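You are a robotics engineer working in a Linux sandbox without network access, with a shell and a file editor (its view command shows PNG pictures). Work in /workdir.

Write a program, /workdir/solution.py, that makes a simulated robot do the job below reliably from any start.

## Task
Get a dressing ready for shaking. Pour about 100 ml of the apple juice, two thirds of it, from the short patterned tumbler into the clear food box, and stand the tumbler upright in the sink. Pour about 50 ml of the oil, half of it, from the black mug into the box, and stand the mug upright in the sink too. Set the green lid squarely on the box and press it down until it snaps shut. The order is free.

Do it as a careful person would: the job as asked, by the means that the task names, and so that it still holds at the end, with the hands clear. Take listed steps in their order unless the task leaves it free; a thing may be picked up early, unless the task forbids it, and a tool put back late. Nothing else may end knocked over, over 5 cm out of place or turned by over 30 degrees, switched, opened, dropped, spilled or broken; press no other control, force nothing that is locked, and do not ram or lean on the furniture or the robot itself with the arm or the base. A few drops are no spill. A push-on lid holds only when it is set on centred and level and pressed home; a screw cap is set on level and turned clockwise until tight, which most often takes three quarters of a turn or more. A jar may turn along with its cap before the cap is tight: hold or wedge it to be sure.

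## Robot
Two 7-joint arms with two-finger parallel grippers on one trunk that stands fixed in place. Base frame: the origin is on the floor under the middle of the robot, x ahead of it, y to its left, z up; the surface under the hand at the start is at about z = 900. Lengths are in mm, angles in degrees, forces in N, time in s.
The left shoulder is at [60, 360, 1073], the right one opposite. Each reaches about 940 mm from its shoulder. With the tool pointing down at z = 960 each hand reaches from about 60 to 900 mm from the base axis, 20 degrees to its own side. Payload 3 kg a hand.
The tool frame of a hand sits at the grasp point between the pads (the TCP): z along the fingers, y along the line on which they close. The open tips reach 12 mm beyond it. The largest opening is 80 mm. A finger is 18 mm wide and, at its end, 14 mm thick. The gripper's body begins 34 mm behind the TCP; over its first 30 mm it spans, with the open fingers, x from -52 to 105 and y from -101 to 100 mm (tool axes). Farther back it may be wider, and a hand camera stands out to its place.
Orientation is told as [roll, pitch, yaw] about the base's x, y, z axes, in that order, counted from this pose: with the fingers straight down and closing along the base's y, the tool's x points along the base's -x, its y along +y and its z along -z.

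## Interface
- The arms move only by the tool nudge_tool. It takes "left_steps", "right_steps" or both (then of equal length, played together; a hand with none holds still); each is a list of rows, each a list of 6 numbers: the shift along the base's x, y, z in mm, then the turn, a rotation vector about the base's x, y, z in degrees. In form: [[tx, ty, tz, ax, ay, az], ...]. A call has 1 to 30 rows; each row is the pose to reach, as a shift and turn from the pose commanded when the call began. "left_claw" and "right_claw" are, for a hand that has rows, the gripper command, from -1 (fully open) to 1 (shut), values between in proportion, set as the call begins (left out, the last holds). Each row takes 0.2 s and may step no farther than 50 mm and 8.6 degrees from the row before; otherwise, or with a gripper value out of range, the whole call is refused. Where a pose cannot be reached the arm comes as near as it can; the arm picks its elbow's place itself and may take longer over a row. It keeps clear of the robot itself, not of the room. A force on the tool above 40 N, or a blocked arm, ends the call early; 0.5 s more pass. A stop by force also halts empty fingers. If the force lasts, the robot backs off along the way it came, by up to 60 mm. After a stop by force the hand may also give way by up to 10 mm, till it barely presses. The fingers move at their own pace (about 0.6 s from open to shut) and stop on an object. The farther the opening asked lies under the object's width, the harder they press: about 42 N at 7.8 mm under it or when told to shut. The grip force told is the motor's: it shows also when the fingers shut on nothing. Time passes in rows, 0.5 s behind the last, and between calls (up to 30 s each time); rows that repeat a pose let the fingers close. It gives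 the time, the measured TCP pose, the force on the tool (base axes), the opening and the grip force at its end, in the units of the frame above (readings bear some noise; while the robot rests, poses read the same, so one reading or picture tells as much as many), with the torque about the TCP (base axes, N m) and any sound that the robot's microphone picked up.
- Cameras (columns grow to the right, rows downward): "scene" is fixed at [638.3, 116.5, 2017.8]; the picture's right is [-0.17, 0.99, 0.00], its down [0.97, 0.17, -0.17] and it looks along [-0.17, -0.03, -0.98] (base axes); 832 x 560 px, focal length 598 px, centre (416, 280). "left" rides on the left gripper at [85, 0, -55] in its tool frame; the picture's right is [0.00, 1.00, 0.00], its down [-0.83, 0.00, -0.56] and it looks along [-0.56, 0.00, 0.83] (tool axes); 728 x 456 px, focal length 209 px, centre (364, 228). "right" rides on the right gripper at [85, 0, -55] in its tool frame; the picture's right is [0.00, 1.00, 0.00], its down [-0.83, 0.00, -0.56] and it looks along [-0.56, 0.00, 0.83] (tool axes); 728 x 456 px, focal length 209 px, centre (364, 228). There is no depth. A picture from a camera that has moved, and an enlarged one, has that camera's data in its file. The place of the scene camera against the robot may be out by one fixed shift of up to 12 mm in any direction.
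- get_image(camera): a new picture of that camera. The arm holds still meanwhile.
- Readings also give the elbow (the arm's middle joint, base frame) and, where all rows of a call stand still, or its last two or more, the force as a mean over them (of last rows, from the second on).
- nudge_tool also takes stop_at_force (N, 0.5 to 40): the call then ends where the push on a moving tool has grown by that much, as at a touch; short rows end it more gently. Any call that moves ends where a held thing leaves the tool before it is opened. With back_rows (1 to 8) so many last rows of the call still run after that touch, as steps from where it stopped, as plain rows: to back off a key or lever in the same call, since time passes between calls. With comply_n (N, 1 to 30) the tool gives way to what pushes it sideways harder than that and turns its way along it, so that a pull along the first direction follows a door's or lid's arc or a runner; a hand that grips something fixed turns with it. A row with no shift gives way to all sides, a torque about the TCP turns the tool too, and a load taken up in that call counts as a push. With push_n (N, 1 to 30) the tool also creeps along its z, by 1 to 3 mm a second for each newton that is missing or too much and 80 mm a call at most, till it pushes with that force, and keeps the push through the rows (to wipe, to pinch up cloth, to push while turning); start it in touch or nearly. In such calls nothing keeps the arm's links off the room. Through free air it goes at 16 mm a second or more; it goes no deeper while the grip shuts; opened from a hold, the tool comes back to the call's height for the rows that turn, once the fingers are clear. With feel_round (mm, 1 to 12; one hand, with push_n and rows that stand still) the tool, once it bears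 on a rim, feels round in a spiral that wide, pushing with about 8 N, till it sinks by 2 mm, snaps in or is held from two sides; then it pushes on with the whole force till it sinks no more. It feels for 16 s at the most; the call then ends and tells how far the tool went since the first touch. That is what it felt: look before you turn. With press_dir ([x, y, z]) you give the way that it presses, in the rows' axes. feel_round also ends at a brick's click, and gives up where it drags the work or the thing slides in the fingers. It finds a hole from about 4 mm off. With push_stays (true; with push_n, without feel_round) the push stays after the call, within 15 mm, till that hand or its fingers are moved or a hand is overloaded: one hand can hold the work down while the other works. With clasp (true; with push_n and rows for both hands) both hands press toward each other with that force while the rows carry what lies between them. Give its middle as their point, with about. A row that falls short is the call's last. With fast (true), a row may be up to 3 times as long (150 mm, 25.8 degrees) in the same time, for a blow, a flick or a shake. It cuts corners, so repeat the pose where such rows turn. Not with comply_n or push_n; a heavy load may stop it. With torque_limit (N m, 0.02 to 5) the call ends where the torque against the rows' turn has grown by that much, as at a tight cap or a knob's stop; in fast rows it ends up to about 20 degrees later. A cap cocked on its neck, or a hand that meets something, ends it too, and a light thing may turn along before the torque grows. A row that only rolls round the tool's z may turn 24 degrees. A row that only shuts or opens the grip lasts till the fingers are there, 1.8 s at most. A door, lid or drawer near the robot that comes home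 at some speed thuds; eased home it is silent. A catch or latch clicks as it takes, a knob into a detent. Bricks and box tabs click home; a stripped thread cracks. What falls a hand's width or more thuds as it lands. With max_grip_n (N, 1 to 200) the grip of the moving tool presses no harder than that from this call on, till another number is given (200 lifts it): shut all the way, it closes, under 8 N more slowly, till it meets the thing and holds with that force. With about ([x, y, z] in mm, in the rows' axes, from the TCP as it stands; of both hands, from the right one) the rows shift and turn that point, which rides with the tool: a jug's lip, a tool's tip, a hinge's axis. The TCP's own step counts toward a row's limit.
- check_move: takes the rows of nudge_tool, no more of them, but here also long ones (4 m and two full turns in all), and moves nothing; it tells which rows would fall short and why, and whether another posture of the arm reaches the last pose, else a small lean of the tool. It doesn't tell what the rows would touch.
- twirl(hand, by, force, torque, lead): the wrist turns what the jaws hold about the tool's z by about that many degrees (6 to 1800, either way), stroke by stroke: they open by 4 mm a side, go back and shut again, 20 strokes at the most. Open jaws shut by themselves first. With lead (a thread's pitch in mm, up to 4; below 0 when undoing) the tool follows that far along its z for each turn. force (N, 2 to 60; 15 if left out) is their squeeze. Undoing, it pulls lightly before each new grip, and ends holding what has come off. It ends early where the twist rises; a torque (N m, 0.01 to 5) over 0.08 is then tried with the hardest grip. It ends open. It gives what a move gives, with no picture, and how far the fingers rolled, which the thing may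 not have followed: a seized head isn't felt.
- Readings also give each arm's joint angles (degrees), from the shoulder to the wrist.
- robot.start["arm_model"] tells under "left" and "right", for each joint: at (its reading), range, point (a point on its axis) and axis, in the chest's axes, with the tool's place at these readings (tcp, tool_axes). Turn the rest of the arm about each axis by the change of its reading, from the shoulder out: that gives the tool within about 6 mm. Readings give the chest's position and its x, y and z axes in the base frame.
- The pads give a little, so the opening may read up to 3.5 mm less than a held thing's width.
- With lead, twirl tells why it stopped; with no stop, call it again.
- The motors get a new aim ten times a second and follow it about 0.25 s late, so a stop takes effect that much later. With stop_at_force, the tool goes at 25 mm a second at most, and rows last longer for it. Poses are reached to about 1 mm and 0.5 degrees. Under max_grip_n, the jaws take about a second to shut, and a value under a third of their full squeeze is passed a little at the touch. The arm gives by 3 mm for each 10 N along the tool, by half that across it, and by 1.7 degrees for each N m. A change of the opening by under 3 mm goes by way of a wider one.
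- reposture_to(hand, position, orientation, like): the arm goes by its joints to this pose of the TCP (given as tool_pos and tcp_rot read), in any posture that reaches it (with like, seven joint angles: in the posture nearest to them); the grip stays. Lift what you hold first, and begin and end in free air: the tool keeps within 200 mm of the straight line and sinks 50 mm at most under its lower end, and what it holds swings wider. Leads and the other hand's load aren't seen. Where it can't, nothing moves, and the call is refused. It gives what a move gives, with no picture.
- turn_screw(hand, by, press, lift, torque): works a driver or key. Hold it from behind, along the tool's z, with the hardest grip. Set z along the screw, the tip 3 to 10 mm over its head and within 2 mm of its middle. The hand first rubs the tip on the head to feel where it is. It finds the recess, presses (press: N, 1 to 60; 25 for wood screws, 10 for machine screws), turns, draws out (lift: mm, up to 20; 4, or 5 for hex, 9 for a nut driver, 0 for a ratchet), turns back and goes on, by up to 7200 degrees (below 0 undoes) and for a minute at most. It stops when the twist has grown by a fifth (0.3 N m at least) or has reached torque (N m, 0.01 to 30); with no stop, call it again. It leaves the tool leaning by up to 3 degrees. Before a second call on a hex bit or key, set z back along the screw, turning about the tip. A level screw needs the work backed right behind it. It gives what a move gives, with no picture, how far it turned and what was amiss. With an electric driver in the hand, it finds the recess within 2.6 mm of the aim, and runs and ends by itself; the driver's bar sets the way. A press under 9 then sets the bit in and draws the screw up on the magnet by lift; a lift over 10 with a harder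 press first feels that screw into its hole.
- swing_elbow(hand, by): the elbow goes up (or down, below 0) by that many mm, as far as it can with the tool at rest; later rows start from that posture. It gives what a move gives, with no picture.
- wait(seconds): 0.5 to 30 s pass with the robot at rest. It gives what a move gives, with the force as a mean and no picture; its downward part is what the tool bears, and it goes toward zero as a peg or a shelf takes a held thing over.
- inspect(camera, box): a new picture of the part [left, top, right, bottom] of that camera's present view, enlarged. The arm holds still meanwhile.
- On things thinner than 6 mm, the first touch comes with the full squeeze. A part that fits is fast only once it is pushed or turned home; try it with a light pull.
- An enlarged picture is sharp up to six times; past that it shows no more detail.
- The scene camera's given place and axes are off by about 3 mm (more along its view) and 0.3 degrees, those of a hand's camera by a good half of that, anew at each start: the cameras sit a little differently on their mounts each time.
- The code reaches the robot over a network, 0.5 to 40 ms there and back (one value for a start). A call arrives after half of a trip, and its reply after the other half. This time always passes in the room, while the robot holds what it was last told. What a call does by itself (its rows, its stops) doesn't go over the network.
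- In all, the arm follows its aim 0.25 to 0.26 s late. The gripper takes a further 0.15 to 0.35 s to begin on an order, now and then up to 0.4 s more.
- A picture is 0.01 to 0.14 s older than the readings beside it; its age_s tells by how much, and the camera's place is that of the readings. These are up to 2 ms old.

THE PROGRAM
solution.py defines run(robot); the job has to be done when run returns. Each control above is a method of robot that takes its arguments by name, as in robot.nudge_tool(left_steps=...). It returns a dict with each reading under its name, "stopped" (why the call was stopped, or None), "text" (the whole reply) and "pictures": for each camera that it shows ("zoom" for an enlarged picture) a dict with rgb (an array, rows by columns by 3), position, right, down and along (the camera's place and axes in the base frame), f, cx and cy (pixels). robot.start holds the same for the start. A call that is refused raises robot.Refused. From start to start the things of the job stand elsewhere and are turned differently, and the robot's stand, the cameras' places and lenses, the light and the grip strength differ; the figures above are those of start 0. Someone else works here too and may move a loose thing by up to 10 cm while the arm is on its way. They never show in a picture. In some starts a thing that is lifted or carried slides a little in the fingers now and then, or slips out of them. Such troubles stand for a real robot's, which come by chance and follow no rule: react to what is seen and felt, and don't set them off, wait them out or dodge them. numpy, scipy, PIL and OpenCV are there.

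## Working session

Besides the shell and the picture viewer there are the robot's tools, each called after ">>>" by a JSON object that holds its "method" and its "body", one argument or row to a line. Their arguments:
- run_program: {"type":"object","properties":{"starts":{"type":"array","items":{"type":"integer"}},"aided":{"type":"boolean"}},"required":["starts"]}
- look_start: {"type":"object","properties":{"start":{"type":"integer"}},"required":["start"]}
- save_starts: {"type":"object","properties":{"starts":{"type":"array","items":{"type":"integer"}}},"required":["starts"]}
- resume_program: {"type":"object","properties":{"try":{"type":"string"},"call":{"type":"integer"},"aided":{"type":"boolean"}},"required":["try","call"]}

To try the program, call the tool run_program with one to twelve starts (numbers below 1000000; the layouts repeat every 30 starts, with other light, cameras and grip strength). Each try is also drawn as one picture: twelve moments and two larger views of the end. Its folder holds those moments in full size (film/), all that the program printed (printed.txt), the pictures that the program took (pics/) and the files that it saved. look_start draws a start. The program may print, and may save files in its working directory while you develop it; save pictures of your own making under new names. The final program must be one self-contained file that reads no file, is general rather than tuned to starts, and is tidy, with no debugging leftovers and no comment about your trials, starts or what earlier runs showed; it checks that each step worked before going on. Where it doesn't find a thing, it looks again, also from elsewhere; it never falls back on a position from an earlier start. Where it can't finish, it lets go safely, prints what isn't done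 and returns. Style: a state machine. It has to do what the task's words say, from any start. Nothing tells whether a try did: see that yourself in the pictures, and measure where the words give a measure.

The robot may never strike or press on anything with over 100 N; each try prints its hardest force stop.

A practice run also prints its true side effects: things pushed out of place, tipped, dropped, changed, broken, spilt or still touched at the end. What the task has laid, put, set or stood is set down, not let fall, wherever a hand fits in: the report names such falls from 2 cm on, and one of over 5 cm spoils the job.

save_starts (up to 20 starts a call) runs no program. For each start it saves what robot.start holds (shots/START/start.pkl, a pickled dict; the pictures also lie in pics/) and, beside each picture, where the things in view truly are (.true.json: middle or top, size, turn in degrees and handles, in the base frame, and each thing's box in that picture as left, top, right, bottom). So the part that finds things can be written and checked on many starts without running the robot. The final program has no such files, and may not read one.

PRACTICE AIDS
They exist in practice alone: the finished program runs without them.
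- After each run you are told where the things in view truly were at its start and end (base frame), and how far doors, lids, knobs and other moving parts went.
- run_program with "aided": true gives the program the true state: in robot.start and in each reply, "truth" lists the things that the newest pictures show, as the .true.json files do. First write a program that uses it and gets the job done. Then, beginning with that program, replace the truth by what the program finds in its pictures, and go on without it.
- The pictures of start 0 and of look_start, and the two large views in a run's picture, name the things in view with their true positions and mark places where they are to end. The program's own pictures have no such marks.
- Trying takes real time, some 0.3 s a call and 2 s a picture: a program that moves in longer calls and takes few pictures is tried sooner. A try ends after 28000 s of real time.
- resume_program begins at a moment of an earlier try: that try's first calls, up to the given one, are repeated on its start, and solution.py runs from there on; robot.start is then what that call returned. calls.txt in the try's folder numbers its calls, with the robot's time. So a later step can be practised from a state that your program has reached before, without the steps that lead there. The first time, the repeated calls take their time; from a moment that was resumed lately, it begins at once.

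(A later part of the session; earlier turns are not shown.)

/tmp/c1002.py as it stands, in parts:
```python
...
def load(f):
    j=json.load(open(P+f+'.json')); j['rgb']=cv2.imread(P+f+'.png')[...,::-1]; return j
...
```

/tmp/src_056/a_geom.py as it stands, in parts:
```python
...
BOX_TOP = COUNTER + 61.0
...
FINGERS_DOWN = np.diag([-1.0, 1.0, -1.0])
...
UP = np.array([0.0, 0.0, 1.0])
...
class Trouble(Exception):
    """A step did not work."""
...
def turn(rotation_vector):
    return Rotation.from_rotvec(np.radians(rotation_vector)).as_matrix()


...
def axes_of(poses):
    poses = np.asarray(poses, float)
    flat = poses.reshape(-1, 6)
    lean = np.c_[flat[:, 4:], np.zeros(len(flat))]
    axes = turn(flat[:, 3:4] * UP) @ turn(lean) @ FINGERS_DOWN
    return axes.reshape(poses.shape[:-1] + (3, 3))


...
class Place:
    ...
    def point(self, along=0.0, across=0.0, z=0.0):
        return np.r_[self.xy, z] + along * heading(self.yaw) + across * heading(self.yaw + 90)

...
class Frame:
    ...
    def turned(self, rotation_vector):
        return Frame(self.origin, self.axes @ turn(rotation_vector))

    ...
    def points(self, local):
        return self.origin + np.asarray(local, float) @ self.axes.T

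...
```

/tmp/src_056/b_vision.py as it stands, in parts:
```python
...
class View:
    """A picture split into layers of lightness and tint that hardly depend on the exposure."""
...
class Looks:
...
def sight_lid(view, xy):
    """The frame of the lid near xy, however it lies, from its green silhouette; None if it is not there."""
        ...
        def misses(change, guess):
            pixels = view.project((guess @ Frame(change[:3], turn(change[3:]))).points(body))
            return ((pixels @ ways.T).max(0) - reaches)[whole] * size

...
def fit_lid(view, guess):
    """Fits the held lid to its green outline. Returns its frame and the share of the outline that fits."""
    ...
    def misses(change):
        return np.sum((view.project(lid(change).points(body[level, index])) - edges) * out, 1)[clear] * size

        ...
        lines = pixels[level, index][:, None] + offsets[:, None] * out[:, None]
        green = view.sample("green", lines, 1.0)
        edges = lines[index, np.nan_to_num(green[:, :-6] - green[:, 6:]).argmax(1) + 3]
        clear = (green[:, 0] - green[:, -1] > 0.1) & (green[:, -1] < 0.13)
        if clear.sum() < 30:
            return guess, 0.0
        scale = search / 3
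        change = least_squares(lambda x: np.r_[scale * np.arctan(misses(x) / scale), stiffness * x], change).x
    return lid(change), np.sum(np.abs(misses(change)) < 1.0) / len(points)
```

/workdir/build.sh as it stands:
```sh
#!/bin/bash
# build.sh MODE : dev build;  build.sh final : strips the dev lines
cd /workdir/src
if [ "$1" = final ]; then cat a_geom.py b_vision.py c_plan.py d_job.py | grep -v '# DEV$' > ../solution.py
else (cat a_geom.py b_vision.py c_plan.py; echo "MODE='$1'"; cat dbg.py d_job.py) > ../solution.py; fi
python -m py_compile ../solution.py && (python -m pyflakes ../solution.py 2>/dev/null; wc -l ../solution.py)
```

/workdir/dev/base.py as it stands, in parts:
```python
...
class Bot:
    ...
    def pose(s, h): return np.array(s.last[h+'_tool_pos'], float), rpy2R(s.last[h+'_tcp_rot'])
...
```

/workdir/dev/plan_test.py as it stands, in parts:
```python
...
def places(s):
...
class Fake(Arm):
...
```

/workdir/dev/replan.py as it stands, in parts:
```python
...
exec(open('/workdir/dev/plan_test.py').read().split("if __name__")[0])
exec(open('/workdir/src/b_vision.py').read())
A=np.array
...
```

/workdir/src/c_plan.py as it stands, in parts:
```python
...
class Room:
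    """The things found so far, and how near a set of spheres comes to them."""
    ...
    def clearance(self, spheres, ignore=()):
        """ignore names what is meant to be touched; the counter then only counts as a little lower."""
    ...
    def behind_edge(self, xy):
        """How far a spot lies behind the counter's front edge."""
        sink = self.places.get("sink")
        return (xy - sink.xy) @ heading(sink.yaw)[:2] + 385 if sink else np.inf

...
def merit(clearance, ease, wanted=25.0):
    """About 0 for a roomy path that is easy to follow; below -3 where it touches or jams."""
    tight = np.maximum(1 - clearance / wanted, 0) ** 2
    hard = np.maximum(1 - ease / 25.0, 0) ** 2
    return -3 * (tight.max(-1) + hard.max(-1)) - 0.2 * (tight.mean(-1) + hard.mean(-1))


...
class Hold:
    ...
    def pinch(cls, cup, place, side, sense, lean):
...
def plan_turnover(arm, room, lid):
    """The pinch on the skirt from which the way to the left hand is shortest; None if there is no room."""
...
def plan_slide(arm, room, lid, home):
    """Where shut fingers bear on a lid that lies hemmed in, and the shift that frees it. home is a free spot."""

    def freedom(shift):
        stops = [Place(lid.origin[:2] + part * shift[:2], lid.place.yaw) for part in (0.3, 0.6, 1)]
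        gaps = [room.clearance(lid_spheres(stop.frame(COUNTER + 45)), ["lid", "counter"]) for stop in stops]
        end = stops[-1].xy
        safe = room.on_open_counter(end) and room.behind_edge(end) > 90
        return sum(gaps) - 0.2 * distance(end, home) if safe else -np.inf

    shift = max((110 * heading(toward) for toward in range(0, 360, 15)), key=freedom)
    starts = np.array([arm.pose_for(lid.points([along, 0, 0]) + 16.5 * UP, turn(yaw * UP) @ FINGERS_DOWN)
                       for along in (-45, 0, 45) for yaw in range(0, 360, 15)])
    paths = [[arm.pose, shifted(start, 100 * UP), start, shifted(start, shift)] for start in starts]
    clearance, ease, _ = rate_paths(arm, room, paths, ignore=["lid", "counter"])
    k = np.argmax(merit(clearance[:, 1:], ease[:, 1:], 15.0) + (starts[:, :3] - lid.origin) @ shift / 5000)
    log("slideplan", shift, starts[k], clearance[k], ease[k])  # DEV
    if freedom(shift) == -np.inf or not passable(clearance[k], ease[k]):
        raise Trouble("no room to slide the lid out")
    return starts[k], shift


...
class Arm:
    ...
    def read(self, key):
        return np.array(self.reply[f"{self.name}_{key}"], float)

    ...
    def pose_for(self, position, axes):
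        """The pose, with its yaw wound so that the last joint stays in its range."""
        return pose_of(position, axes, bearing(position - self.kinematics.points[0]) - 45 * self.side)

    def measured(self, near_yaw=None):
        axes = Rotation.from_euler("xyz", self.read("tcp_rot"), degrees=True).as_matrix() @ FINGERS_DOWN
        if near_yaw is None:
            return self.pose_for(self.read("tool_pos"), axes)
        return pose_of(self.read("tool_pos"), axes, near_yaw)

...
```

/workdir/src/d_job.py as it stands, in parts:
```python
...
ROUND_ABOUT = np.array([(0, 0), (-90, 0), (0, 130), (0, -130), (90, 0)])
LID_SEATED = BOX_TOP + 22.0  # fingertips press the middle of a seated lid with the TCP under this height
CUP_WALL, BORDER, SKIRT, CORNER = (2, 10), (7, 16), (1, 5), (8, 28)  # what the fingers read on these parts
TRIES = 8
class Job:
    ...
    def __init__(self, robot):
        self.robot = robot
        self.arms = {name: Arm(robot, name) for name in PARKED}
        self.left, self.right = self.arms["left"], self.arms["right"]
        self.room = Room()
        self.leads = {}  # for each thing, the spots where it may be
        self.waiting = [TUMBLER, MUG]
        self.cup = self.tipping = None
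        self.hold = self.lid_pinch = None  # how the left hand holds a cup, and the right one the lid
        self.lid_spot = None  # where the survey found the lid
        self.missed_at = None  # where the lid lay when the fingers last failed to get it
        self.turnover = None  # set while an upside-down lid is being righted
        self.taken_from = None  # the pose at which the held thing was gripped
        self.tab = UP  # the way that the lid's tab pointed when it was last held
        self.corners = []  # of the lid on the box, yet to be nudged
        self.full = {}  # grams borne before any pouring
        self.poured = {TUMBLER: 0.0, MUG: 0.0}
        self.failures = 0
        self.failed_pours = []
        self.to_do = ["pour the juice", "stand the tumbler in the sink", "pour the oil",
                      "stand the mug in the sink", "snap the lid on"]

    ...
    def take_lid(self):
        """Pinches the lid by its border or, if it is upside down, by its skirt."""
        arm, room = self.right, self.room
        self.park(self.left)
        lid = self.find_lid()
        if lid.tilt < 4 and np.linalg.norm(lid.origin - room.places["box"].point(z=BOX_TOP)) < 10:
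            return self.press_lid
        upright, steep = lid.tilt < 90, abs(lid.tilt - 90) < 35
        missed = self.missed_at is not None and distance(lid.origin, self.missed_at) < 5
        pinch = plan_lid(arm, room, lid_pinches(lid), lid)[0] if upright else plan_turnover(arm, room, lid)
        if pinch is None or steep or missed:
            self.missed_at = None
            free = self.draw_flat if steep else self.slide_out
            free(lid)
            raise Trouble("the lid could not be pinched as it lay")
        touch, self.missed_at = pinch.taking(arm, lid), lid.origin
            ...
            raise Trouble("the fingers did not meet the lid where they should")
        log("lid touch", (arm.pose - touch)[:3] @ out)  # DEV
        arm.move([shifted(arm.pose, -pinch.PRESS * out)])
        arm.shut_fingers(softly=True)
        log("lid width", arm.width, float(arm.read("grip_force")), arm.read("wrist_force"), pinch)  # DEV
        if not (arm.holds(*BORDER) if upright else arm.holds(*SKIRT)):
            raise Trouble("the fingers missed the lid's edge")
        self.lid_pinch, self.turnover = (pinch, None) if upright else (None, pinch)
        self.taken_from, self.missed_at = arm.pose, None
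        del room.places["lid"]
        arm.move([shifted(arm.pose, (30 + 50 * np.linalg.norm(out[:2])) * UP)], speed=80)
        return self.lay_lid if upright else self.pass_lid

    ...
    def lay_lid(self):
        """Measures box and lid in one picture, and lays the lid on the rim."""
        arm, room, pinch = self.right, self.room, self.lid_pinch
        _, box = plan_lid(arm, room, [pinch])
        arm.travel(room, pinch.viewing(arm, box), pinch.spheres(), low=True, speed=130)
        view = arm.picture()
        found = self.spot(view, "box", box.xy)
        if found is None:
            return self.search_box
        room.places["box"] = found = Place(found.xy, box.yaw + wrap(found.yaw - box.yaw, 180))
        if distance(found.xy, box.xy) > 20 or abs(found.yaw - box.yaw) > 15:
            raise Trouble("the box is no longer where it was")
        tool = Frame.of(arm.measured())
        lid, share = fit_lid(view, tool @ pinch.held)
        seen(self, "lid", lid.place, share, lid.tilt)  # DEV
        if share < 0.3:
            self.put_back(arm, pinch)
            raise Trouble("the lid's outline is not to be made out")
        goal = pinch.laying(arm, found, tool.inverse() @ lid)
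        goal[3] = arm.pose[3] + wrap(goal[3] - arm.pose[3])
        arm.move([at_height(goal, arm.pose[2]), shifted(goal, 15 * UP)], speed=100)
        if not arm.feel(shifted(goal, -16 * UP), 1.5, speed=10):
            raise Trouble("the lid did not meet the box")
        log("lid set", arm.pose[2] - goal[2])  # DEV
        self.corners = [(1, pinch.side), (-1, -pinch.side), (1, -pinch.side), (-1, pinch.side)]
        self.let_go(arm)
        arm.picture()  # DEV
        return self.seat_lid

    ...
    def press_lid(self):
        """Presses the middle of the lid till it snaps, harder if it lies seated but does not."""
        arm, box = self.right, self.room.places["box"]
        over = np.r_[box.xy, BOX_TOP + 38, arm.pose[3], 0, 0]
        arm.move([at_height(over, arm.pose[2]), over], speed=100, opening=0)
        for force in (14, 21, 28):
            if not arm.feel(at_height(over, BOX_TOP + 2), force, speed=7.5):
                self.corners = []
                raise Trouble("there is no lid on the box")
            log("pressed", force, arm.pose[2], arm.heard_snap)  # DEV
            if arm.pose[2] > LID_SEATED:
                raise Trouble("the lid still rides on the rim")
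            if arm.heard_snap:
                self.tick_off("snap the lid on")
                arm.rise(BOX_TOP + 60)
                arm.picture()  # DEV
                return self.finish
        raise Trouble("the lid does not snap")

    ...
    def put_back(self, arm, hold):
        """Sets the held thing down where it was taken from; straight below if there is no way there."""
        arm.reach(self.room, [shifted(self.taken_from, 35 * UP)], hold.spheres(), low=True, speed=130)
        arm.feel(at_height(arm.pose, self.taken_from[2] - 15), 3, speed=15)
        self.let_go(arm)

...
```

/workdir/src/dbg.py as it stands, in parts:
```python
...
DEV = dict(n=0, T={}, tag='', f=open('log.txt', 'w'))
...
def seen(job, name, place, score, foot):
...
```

```bash
cd /workdir; cp -r src /tmp/src_060; python - <<'EOF'
import re
def sub(f,a,b):
    s=open(f).read(); assert s.count(a)==1,(f,a,s.count(a)); open(f,'w').write(s.replace(a,b))
sub('src/b_vision.py','''    return lid(change), np.sum(np.abs(misses(change)) < 1.0) / len(points)
''','''    return lid(change), np.sum(np.abs(misses(change)) < 1.0) / len(points)


def sight_held_lid(view, tool, held):
    """The frame of the held lid, or None. If it fits badly as it should sit, it may have tipped between the pads."""
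    fits = [fit_lid(view, tool.turned([roll, 0, 0]) @ held) for roll in (0, -14, 14)]
    lid, share = fits[0] if fits[0][1] > 0.5 else max(fits, key=lambda fit: fit[1])
    return lid if share > 0.3 else None
''')
sub('src/d_job.py','''        lid, share = fit_lid(view, tool @ pinch.held)
        seen(self, "lid", lid.place, share, lid.tilt)  # DEV
        if share < 0.3:
            self.put_back(arm, pinch)
            raise Trouble("the lid's outline is not to be made out")
''','''        lid = sight_held_lid(view, tool, pinch.held)
        if lid is None:
            self.put_back(arm, pinch)
            raise Trouble("the lid's outline is not to be made out")
        seen(self, "lid", lid.place, 0, lid.tilt)  # DEV
''')
sub('src/d_job.py','''LID_SEATED = BOX_TOP + 22.0  # fingertips press the middle of a seated lid with the TCP under this height
''','''LID_HOME = BOX_TOP + 17.5  # fingertips press the middle of a shut lid with the TCP under this height
LID_SEATED = BOX_TOP + 22.0  # under this one, a harder press may still bring it home
''')
sub('src/d_job.py','''        self.corners = []  # of the lid on the box, yet to be nudged
''','''        self.corners = []  # of the lid on the box, yet to be nudged
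        self.lid_rides = False  # whether a press found the lid lying high on the rim
''')
sub('src/d_job.py','''        if lid.tilt < 4 and np.linalg.norm(lid.origin - room.places["box"].point(z=BOX_TOP)) < 10:
            return self.press_lid
''','''        on_box = lid.tilt < 4 and np.linalg.norm(lid.origin - room.places["box"].point(z=BOX_TOP)) < 10
        if on_box and not self.lid_rides:
            return self.press_lid
''')
sub('src/d_job.py','''        self.taken_from, self.missed_at = arm.pose, None
''','''        self.taken_from, self.missed_at, self.lid_rides = arm.pose, None, False
''')
sub('src/d_job.py','''            if arm.pose[2] > LID_SEATED:
''','''            self.lid_rides = arm.pose[2] > LID_HOME
            if arm.pose[2] > LID_SEATED:
''')
sub('src/c_plan.py','''    starts = np.array([arm.pose_for(lid.points([along, 0, 0]) + 16.5 * UP, turn(yaw * UP) @ FINGERS_DOWN)
                       for along in (-45, 0, 45) for yaw in range(0, 360, 15)])
''','''    starts = np.array([arm.pose_for(lid.points([along, 0, 0]) + 16.5 * UP, axes_of([0, 0, 0, yaw, 0, lean]))
                       for along in (-45, 0, 45) for yaw in range(0, 360, 15) for lean in (0, -15, 15)])
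''')
sub('src/c_plan.py','''    k = np.argmax(merit(clearance[:, 1:], ease[:, 1:], 15.0) + (starts[:, :3] - lid.origin) @ shift / 5000)
''','''    scores = merit(clearance[:, 1:], ease[:, 1:], 15.0) - np.abs(starts[:, 5]) / 15
    k = np.argmax(scores + (starts[:, :3] - lid.origin) @ shift / 5000)
''')
EOF
grep -n "def axes_of" -A22 src/a_geom.py
cat > dev/slide_test.py <<'EOF'
exec(open('/workdir/dev/replan.py').read().split("if __name__=='__main__':\n  for s,f,l")[0])
p=pickle.load(open('/workdir/runs/060_start1/09_take_lid.pkl','rb'))
st=pickle.load(open('/workdir/shots/1/start.pkl','rb')); arm=Fake(types.SimpleNamespace(start=st),'right')
arm.reply=dict(arm.reply,**p['reply']); arm.pose=arm.measured()
room=Room(); room.places={k:v for k,v in places(1).items() if k not in('lid',)}
lid=sight_lid(View(p),A([271.,-309])); print(lid.origin,lid.tilt, room.behind_edge(lid.origin[:2]))
print(plan_turnover(arm,room,lid))
print(plan_slide(arm,room,lid,A([389.,-320])))
EOF
python dev/slide_test.py
```

```text
76:def axes_of(poses):
77-    poses = np.asarray(poses, float)
78-    flat = poses.reshape(-1, 6)
79-    lean = np.c_[flat[:, 4:], np.zeros(len(flat))]
80-    axes = turn(flat[:, 3:4] * UP) @ turn(lean) @ FINGERS_DOWN
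81-    return axes.reshape(poses.shape[:-1] + (3, 3))
82-
83-
84-def pose_of(position, axes, near_yaw):
85-    rotation = axes @ FINGERS_DOWN
86-    yaw = bearing((rotation[0, 0] + rotation[1, 1], rotation[1, 0] - rotation[0, 1]))
87-    lean = turn_between(np.eye(3), turn(-yaw * UP) @ rotation)
88-    return np.r_[position, near_yaw + wrap(yaw - near_yaw), lean[:2]]
89-
90-
91-def at_height(pose, z):
92-    return np.r_[pose[:2], z, pose[3:]]
93-
94-
95-def shifted(pose, shift):
96-    return np.r_[pose[:3] + shift, pose[3:]]
97-
98-
[ 270.9 -309.4  904.3] 177.76046645812684 34.8700538047288
   taking [(1, 1, 4, 14, np.float64(-14.6)), (1, -1, 4, 14, np.float64(-14.6)), (-1, 1, 4, 17, np.float64(-5.2)), (-1, -1, 4, 17, np.float64(-6.4))]
   turnplan False
None
   slideplan [ 95.3 -55.    0. ] [ 271.5 -354.4  919.4  195.     0.   -15. ] [121.5  21.5  21.5] [5.1 0.4 2.4]
(array([ 271.5, -354.4,  919.4,  195. ,    0. ,  -15. ]), array([ 95.3, -55. ,   0. ]))
```

```bash
cd /workdir; sed -i 's/for lean in (0, -15, 15)\])/for lean in (0, -20, 20)])/; s/np.abs(starts\[:, 5\]) \/ 15/np.abs(starts[:, 5]) \/ 20/' src/c_plan.py; python dev/slide_test.py | tail -2; ./build.sh lid_drop
```

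```text
   slideplan [ 95.3 -55.    0. ] [ 271.5 -354.4  919.4  195.     0.   -20. ] [121.5  21.5  21.5] [6.  3.4 5.3]
(array([ 271.5, -354.4,  919.4,  195. ,    0. ,  -20. ]), array([ 95.3, -55. ,   0. ]))
1743 ../solution.py
```

>>> {"method": "run_program", "body": {
  "starts": [1,14,15],
  "aided": true
}}

```text
start 1: the program ran to its end; ended at 174 s after 95 calls; force stops 0; side effects: none; picture: runs/061_start1/film.png
truly, at the start (base frame, mm): patterned tumbler middle [652.0, 59.0, 946.0], turned -78.0 degrees; food box middle [434.0, -132.0, 930.0], turned -90.0 degrees; sink bowl top [621.0, 408.0, 750.0], turned -90.0 degrees; mug middle [318.0, 503.0, 941.0], turned 179.0 degrees; dish drainer middle [698.0, -177.0, 950.0], turned -90.0 degrees; beer bottle middle [576.0, 124.0, 1004.0], turned -90.0 degrees; dish brush middle [489.0, 75.0, 922.0], turned -24.0 degrees; table fork middle [449.0, 162.0, 907.0], turned -17.0 degrees; tall glass middle [710.0, 125.0, 964.0], turned -82.0 degrees; pressure sprayer bottle middle [891.0, 39.0, 993.0], turned -90.0 degrees; lid middle [390.0, -321.0, 913.0], turned -90.0 degrees; tall glass middle [810.0, 128.0, 964.0], turned -65.0 degrees; soap pump middle [868.0, 177.0, 1056.0], slid to -0.0 (shut 0.0, open 11.0); mixer tap spout middle [829.0, 528.0, 1170.0], turned to 24.0 degrees (shut 0.0, open 60.0); pump collar middle [872.0, 181.0, 973.0], turned -86.0 degrees
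truly, at the end (base frame, mm): patterned tumbler middle [652.0, 59.0, 946.0], turned -78.0 degrees; food box middle [437.0, -127.0, 930.0], turned -96.0 degrees; sink bowl top [621.0, 408.0, 750.0], turned -90.0 degrees; mug middle [318.0, 503.0, 941.0], turned 179.0 degrees; sink plug middle [365.0, 630.0, 913.0], turned -90.0 degrees; mixer tap spout middle [829.0, 528.0, 1170.0], turned to 24.0 degrees (shut 0.0, open 60.0); beer bottle middle [576.0, 124.0, 1004.0], turned -90.0 degrees; table fork middle [449.0, 162.0, 907.0], turned -17.0 degrees; relief valve middle [628.0, -563.0, 960.0], slid to -0.0 (shut 0.0, open 8.0); funnel middle [605.0, -715.0, 962.0], turned -90.0 degrees
truly, parts that move: soap pump slides from 0 (shut) to 11 (open) mm: -0 at the start, -0 to -0 on the way, -0 at the end; mixer tap spout turns from 0 (shut) to 60 (open) degrees: 24 at the start, 24 to 24 on the way, 24 at the end; relief valve slides from 0 (shut) to 8 (open) mm: -0 at the start, -0 to -0 on the way, -0 at the end; sprayer plunger slides from 0 (shut) to 85 (open) mm: 0 at the start, 0 to 0 on the way, 0 at the end
lay_lid: the right hand stopped on its way: staged drop
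lay_lid: the right hand stopped on its way: staged drop
lay_lid: the right hand stopped on its way: staged drop
All done.

start 14: the program ran to its end; ended at 245 s after 138 calls; force stops 0; side effects: none; picture: runs/061_start14/film.png
truly, at the start (base frame, mm): patterned tumbler middle [652.0, 59.0, 946.0], turned -78.0 degrees; food box middle [329.0, -173.0, 930.0], turned 0.0 degrees; sink bowl top [621.0, 408.0, 750.0], turned -90.0 degrees; mug middle [325.0, 323.0, 941.0], turned -3.0 degrees; beer bottle middle [576.0, 124.0, 1004.0], turned -90.0 degrees; tall glass middle [710.0, 125.0, 964.0], turned -82.0 degrees; soap pump middle [868.0, 177.0, 1056.0], slid to -0.0 (shut 0.0, open 11.0); dish drainer middle [698.0, -177.0, 950.0], turned -90.0 degrees; table fork middle [449.0, 162.0, 907.0], turned -17.0 degrees; pump collar middle [872.0, 180.0, 973.0], turned -86.0 degrees; mixer tap spout middle [829.0, 528.0, 1170.0], turned to 24.0 degrees (shut 0.0, open 60.0); tall glass middle [810.0, 128.0, 964.0], turned -65.0 degrees; dish brush middle [489.0, 75.0, 922.0], turned -24.0 degrees; lid middle [390.0, -321.0, 913.0], turned -90.0 degrees; chequered chopping board middle [927.0, 341.0, 1072.0], turned -90.0 degrees; soap dispenser middle [872.0, 180.0, 965.0], turned -86.0 degrees
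truly, at the end (base frame, mm): patterned tumbler middle [652.0, 59.0, 946.0], turned -78.0 degrees; food box middle [334.0, -169.0, 930.0], turned -6.0 degrees; sink bowl top [621.0, 408.0, 750.0], turned -90.0 degrees; mug middle [325.0, 323.0, 941.0], turned -3.0 degrees; sink plug middle [365.0, 630.0, 913.0], turned -90.0 degrees; mixer tap spout middle [829.0, 528.0, 1170.0], turned to 24.0 degrees (shut 0.0, open 60.0); beer bottle middle [576.0, 124.0, 1004.0], turned -90.0 degrees; table fork middle [449.0, 162.0, 907.0], turned -17.0 degrees; funnel middle [605.0, -715.0, 962.0], turned -90.0 degrees
truly, parts that move: soap pump slides from 0 (shut) to 11 (open) mm: -0 at the start, -0 to -0 on the way, -0 at the end; mixer tap spout turns from 0 (shut) to 60 (open) degrees: 24 at the start, 24 to 24 on the way, 24 at the end; relief valve slides from 0 (shut) to 8 (open) mm: -0 at the start, -0 to -0 on the way, -0 at the end; sprayer plunger slides from 0 (shut) to 85 (open) mm: 0 at the start, 0 to 0 on the way, 0 at the end
lay_lid: the right hand stopped on its way: staged drop
lay_lid: the right hand stopped on its way: staged drop
take_lid: the fingers did not meet the lid where they should
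take_lid: the lid could not be pinched as it lay
lay_lid: the right hand stopped on its way: stopped in row 7 (right hand): the held thing left the tool; the commanded pose is now the measured one
lay_lid: the right hand stopped on its way: staged drop
All done.

start 15: the program ran to its end; ended at 142 s after 77 calls; force stops 0; side effects: none; picture: runs/061_start15/film.png
truly, at the start (base frame, mm): patterned tumbler middle [702.0, 59.0, 946.0], turned -78.0 degrees; food box middle [483.0, -134.0, 930.0], turned 96.0 degrees; sink bowl top [671.0, 408.0, 750.0], turned -90.0 degrees; mug middle [334.0, 407.0, 941.0], turned 76.0 degrees; lid middle [440.0, -321.0, 913.0], turned -90.0 degrees; beer bottle middle [626.0, 124.0, 1004.0], turned -90.0 degrees; table fork middle [499.0, 162.0, 907.0], turned -17.0 degrees; dish drainer middle [748.0, -177.0, 950.0], turned -90.0 degrees; tall glass middle [760.0, 125.0, 964.0], turned -82.0 degrees; dish brush middle [539.0, 75.0, 922.0], turned -24.0 degrees; soap pump middle [918.0, 177.0, 1056.0], slid to -0.0 (shut 0.0, open 11.0); mixer tap spout middle [879.0, 528.0, 1170.0], turned to 24.0 degrees (shut 0.0, open 60.0); pump collar middle [922.0, 180.0, 973.0], turned -86.0 degrees; tall glass middle [860.0, 128.0, 964.0], turned -65.0 degrees
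truly, at the end (base frame, mm): patterned tumbler middle [702.0, 59.0, 946.0], turned -78.0 degrees; food box middle [477.0, -131.0, 930.0], turned 94.0 degrees; sink bowl top [671.0, 408.0, 750.0], turned -90.0 degrees; mug middle [334.0, 407.0, 941.0], turned 76.0 degrees; sink plug middle [415.0, 630.0, 913.0], turned -90.0 degrees; table fork middle [499.0, 162.0, 907.0], turned -17.0 degrees; beer bottle middle [626.0, 124.0, 1004.0], turned -90.0 degrees; mixer tap spout middle [879.0, 528.0, 1170.0], turned to 24.0 degrees (shut 0.0, open 60.0)
truly, parts that move: soap pump slides from 0 (shut) to 11 (open) mm: -0 at the start, -0 to -0 on the way, -0 at the end; mixer tap spout turns from 0 (shut) to 60 (open) degrees: 24 at the start, 24 to 24 on the way, 24 at the end; relief valve slides from 0 (shut) to 8 (open) mm: -0 at the start, -0 to -0 on the way, -0 at the end; sprayer plunger slides from 0 (shut) to 85 (open) mm: 0 at the start, 0 to 0 on the way, 0 at the end
lay_lid: the right hand stopped on its way: staged drop
lay_lid: the right hand stopped on its way: staged drop
All done.
```

```bash
cd /workdir; ./build.sh final; awk 'length>120' solution.py | wc -l; grep -n "DEV\|log(\|truth\|seen(\|open(" solution.py | head; for s in 1 14 15; do echo "######## $s"; awk '/STAGED/{f=1} f' runs/061_start$s/log.txt | grep -v "^travel\|^taking\|LID-BOX\|^lidplan\|^again\|^lid touch" | cut -c1-130; done
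```

```text
1564 ../solution.py
0
183:        logs = np.log(picture["rgb"].astype(np.float32) + 10)
######## 1
STAGED DROP at [ 430.1 -313.  1025.8   90.1    3.8   -2.6]
  NOTE t 40.5 ['heard: thud'] None [ 416.5 -268.1 1030.8]
== recover_lid 40.5
== take_lid 45.0
   seen 9 lid [ 374.8 -301.4] 101.54 score 2.47 911.55 err (array([-0.2, -0.4, -0.5]), 3)
met True -0.15
lid width 11.0 41.3 [0.6 0.2 5.2] LidPinch(side=-1, sense=1, roll=4)
== lay_lid 64.5
STAGED DROP at [ 372.6 -132.1 1043.2   90.2    0.5   -0.4]
== recover_lid 68.1
== take_lid 72.6
   seen 14 lid [ 323.7 -117.1] 90.06 score 3.69 911.61 err (array([-0.3, -1.1,  0.1]), 3)
met True -0.12
lid width 10.7 39.8 [-2.1  0.1  5. ] LidPinch(side=1, sense=-1, roll=4)
== lay_lid 98.2
STAGED DROP at [ 290.2 -117.1 1027.5  248.5    3.5    2.4]
== recover_lid 100.9
== take_lid 105.5
   seen 19 lid [ 343.9 -124.7] 85.42 score 3.37 911.49 err (array([-0.1, -0.7,  0.4]), 3)
met True -0.23
lid width 10.9 40.3 [-3.1  0.   8.9] LidPinch(side=1, sense=-1, roll=4)
== lay_lid 134.2
   moved food box [ 435. -132.  930.] -> [ 440. -129.  930.] -94.0 tilt 0
   seen 21 box [ 438.1 -129.9] 85.5 score 0.47 900.0 err [-1.9 -0.9 -0.5]
   seen 21 lid [ 321.5 -105.6] -91.18 score 0.0 2.26 err (array([-1.5,  1.4, -0.2]), 2)
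lid set 0.36
== seat_lid 150.7
pushed 0.0 False
   moved food box [ 440. -129.  930.] -> [ 437. -127.  930.] -96.0 tilt 0
== press_lid 161.4
  NOTE t 168.5 ['heard: snap'] stopped in row 21 (right hand): the force on the tool changed by as much as was asked; the [ 438.6 
pressed 14 976.2 True
== finish 170.0
######## 14
STAGED DROP at [ 350.3 -125.9 1046.    -0.5    0.    -0. ]
== recover_lid 43.9
== take_lid 48.3
   seen 10 lid [ 309.9 -119.1] -24.29 score 42.24 953.51 err (array([-1.1, -1.1, -0.3]), 42)
met True -0.16
lid width 10.9 25.1 [ 0.4 -0.5  4.6] LidPinch(side=1, sense=1, roll=4)
== lay_lid 69.0
STAGED DROP at [ 348.7 -211.4 1041.9   -6.5   -7.3   -5. ]
   moved food box [ 329. -173.  930.] -> [ 328. -176.  930.] 0.0 tilt 0
== recover_lid 72.7
== take_lid 77.3
   seen 15 lid [ 301.6 -233.5] 22.08 score 40.07 952.3 err (array([-1.4, -1.5,  0.1]), 41)
met True 8.17
== recover_lid 91.5
== take_lid 96.8
   seen 19 lid [ 301.6 -233.7] 22.11 score 40.94 952.23 err (array([-1.4, -1.7,  0.1]), 41)
slideplan [  28.5 -106.3    0. ] [ 339.8 -218.2  986.6  195.     0.   -20. ] [112.7  12.7  12.7] [19.3 21.  20.4]
slide touch [ 339.3 -218.   988.2  195.1    0.4  -20.1]
slide end [ 367.8 -324.3  987.2  195.1    0.4  -20.1]
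   moved food box [ 328. -176.  930.] -> [ 333. -179.  930.] -2.0 tilt 0
== recover_lid 124.0
== take_lid 129.2
   seen 23 lid [ 315.6 -268.5] 49.88 score 28.48 945.26 err (array([-0.4, -2.5, -0.1]), 29)
met True -1.93
lid width 11.5 25.0 [-0.4 -0.2  5. ] LidPinch(side=-1, sense=1, roll=13)
== lay_lid 153.1
  NOTE t 155.1 [] stopped in row 7 (right hand): the held thing left the tool; the commanded pose is now the [ 351.7 -291.3 1105.5
   moved food box [ 333. -179.  930.] -> [ 334. -176.  930.] 0.0 tilt 0
== recover_lid 155.1
== take_lid 159.7
   seen 28 lid [ 342.6 -251.3] 53.13 score 32.12 947.36 err (array([-0.4, -1.3,  0.1]), 33)
met True -1.5
lid width 10.9 25.0 [ 0.4 -0.6  4.9] LidPinch(side=-1, sense=1, roll=4)
== lay_lid 180.3
STAGED DROP at [ 353.4 -112.9 1110.     2.2    0.9   -0.9]
  NOTE t 185.3 ['heard: thud'] None [ 352.3 -106.3 1071. ]
   moved food box [ 334. -176.  930.] -> [ 338. -166.  930.] -5.0 tilt 0
== recover_lid 185.3
== take_lid 189.7
   seen 33 lid [357.3 -61.4] -0.8 score 5.39 913.9 err (array([-1.7, -1.4,  0.2]), 3)
met True 0.06
lid width 10.7 24.5 [0.7 0.9 5.7] LidPinch(side=1, sense=1, roll=4)
== lay_lid 208.5
   seen 35 box [ 336.3 -167.4] 175.5 score 0.52 900.0 err [-1.7 -1.4  0.5]
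   seen 35 lid [ 354.3 -288. ] -0.05 score 0.0 1.54 err (array([-0.7, -2. , -0.1]), 1)
lid set 1.87
== seat_lid 221.2
pushed 0.0 False
   moved food box [ 338. -166.  930.] -> [ 334. -169.  930.] -6.0 tilt 0
== press_lid 231.9
  NOTE t 239.2 ['heard: snap'] stopped in row 22 (right hand): the force on the tool changed by as much as was asked; the [ 337.8 
pressed 14 976.5 True
== finish 240.7
######## 15
STAGED DROP at [ 438.9 -187.3 1038.6   93.2    1.4   -0.9]
  NOTE t 41.1 ['heard: thud'] None [ 421.7 -137.3 1044.8]
== recover_lid 41.1
== take_lid 46.0
   seen 9 lid [ 389.8 -185.1] 106.56 score 4.73 913.45 err (array([-0.2,  1.9, -0.4]), 3)
met True 0.14
lid width 11.4 23.9 [-1.4 -0.4  4. ] LidPinch(side=1, sense=1, roll=4)
== lay_lid 65.2
   seen 11 box [ 483.1 -134.8] 96.6 score 0.52 900.0 err [ 0.1 -0.8  0.6]
   seen 11 lid [ 375.  -167.7] -85.06 score 0.0 2.24 err (array([-0. , -1.7, -0.1]), 2)
STAGED DROP at [ 523.6 -137.6 1046.   -83.4   -2.2    0.1]
== recover_lid 76.2
== take_lid 80.9
   seen 15 lid [ 484.  -142.1] 95.73 score 4.45 962.16 err (array([-0. , -1.1, -0.3]), 4)
met True 1.03
lid width 11.6 24.0 [ 0.6 -0.5  7.3] LidPinch(side=1, sense=-1, roll=4)
== lay_lid 105.9
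   seen 17 box [ 481.  -131.2] 95.4 score 0.54 900.0 err [ 0.   2.8 -0.6]
   seen 17 lid [ 368.1 -117.5] -83.02 score 0.0 2.59 err (array([-0.9,  3.5, -0. ]), 3)
lid set -0.32
== seat_lid 118.0
pushed 0.0 False
   moved food box [ 481. -134.  930.] -> [ 477. -131.  930.] 94.0 tilt 0
== press_lid 128.8
  NOTE t 136.1 ['heard: snap'] stopped in row 22 (right hand): the force on the tool changed by as much as was asked; the [ 480.9 
pressed 14 977.4 True
== finish 137.6
```

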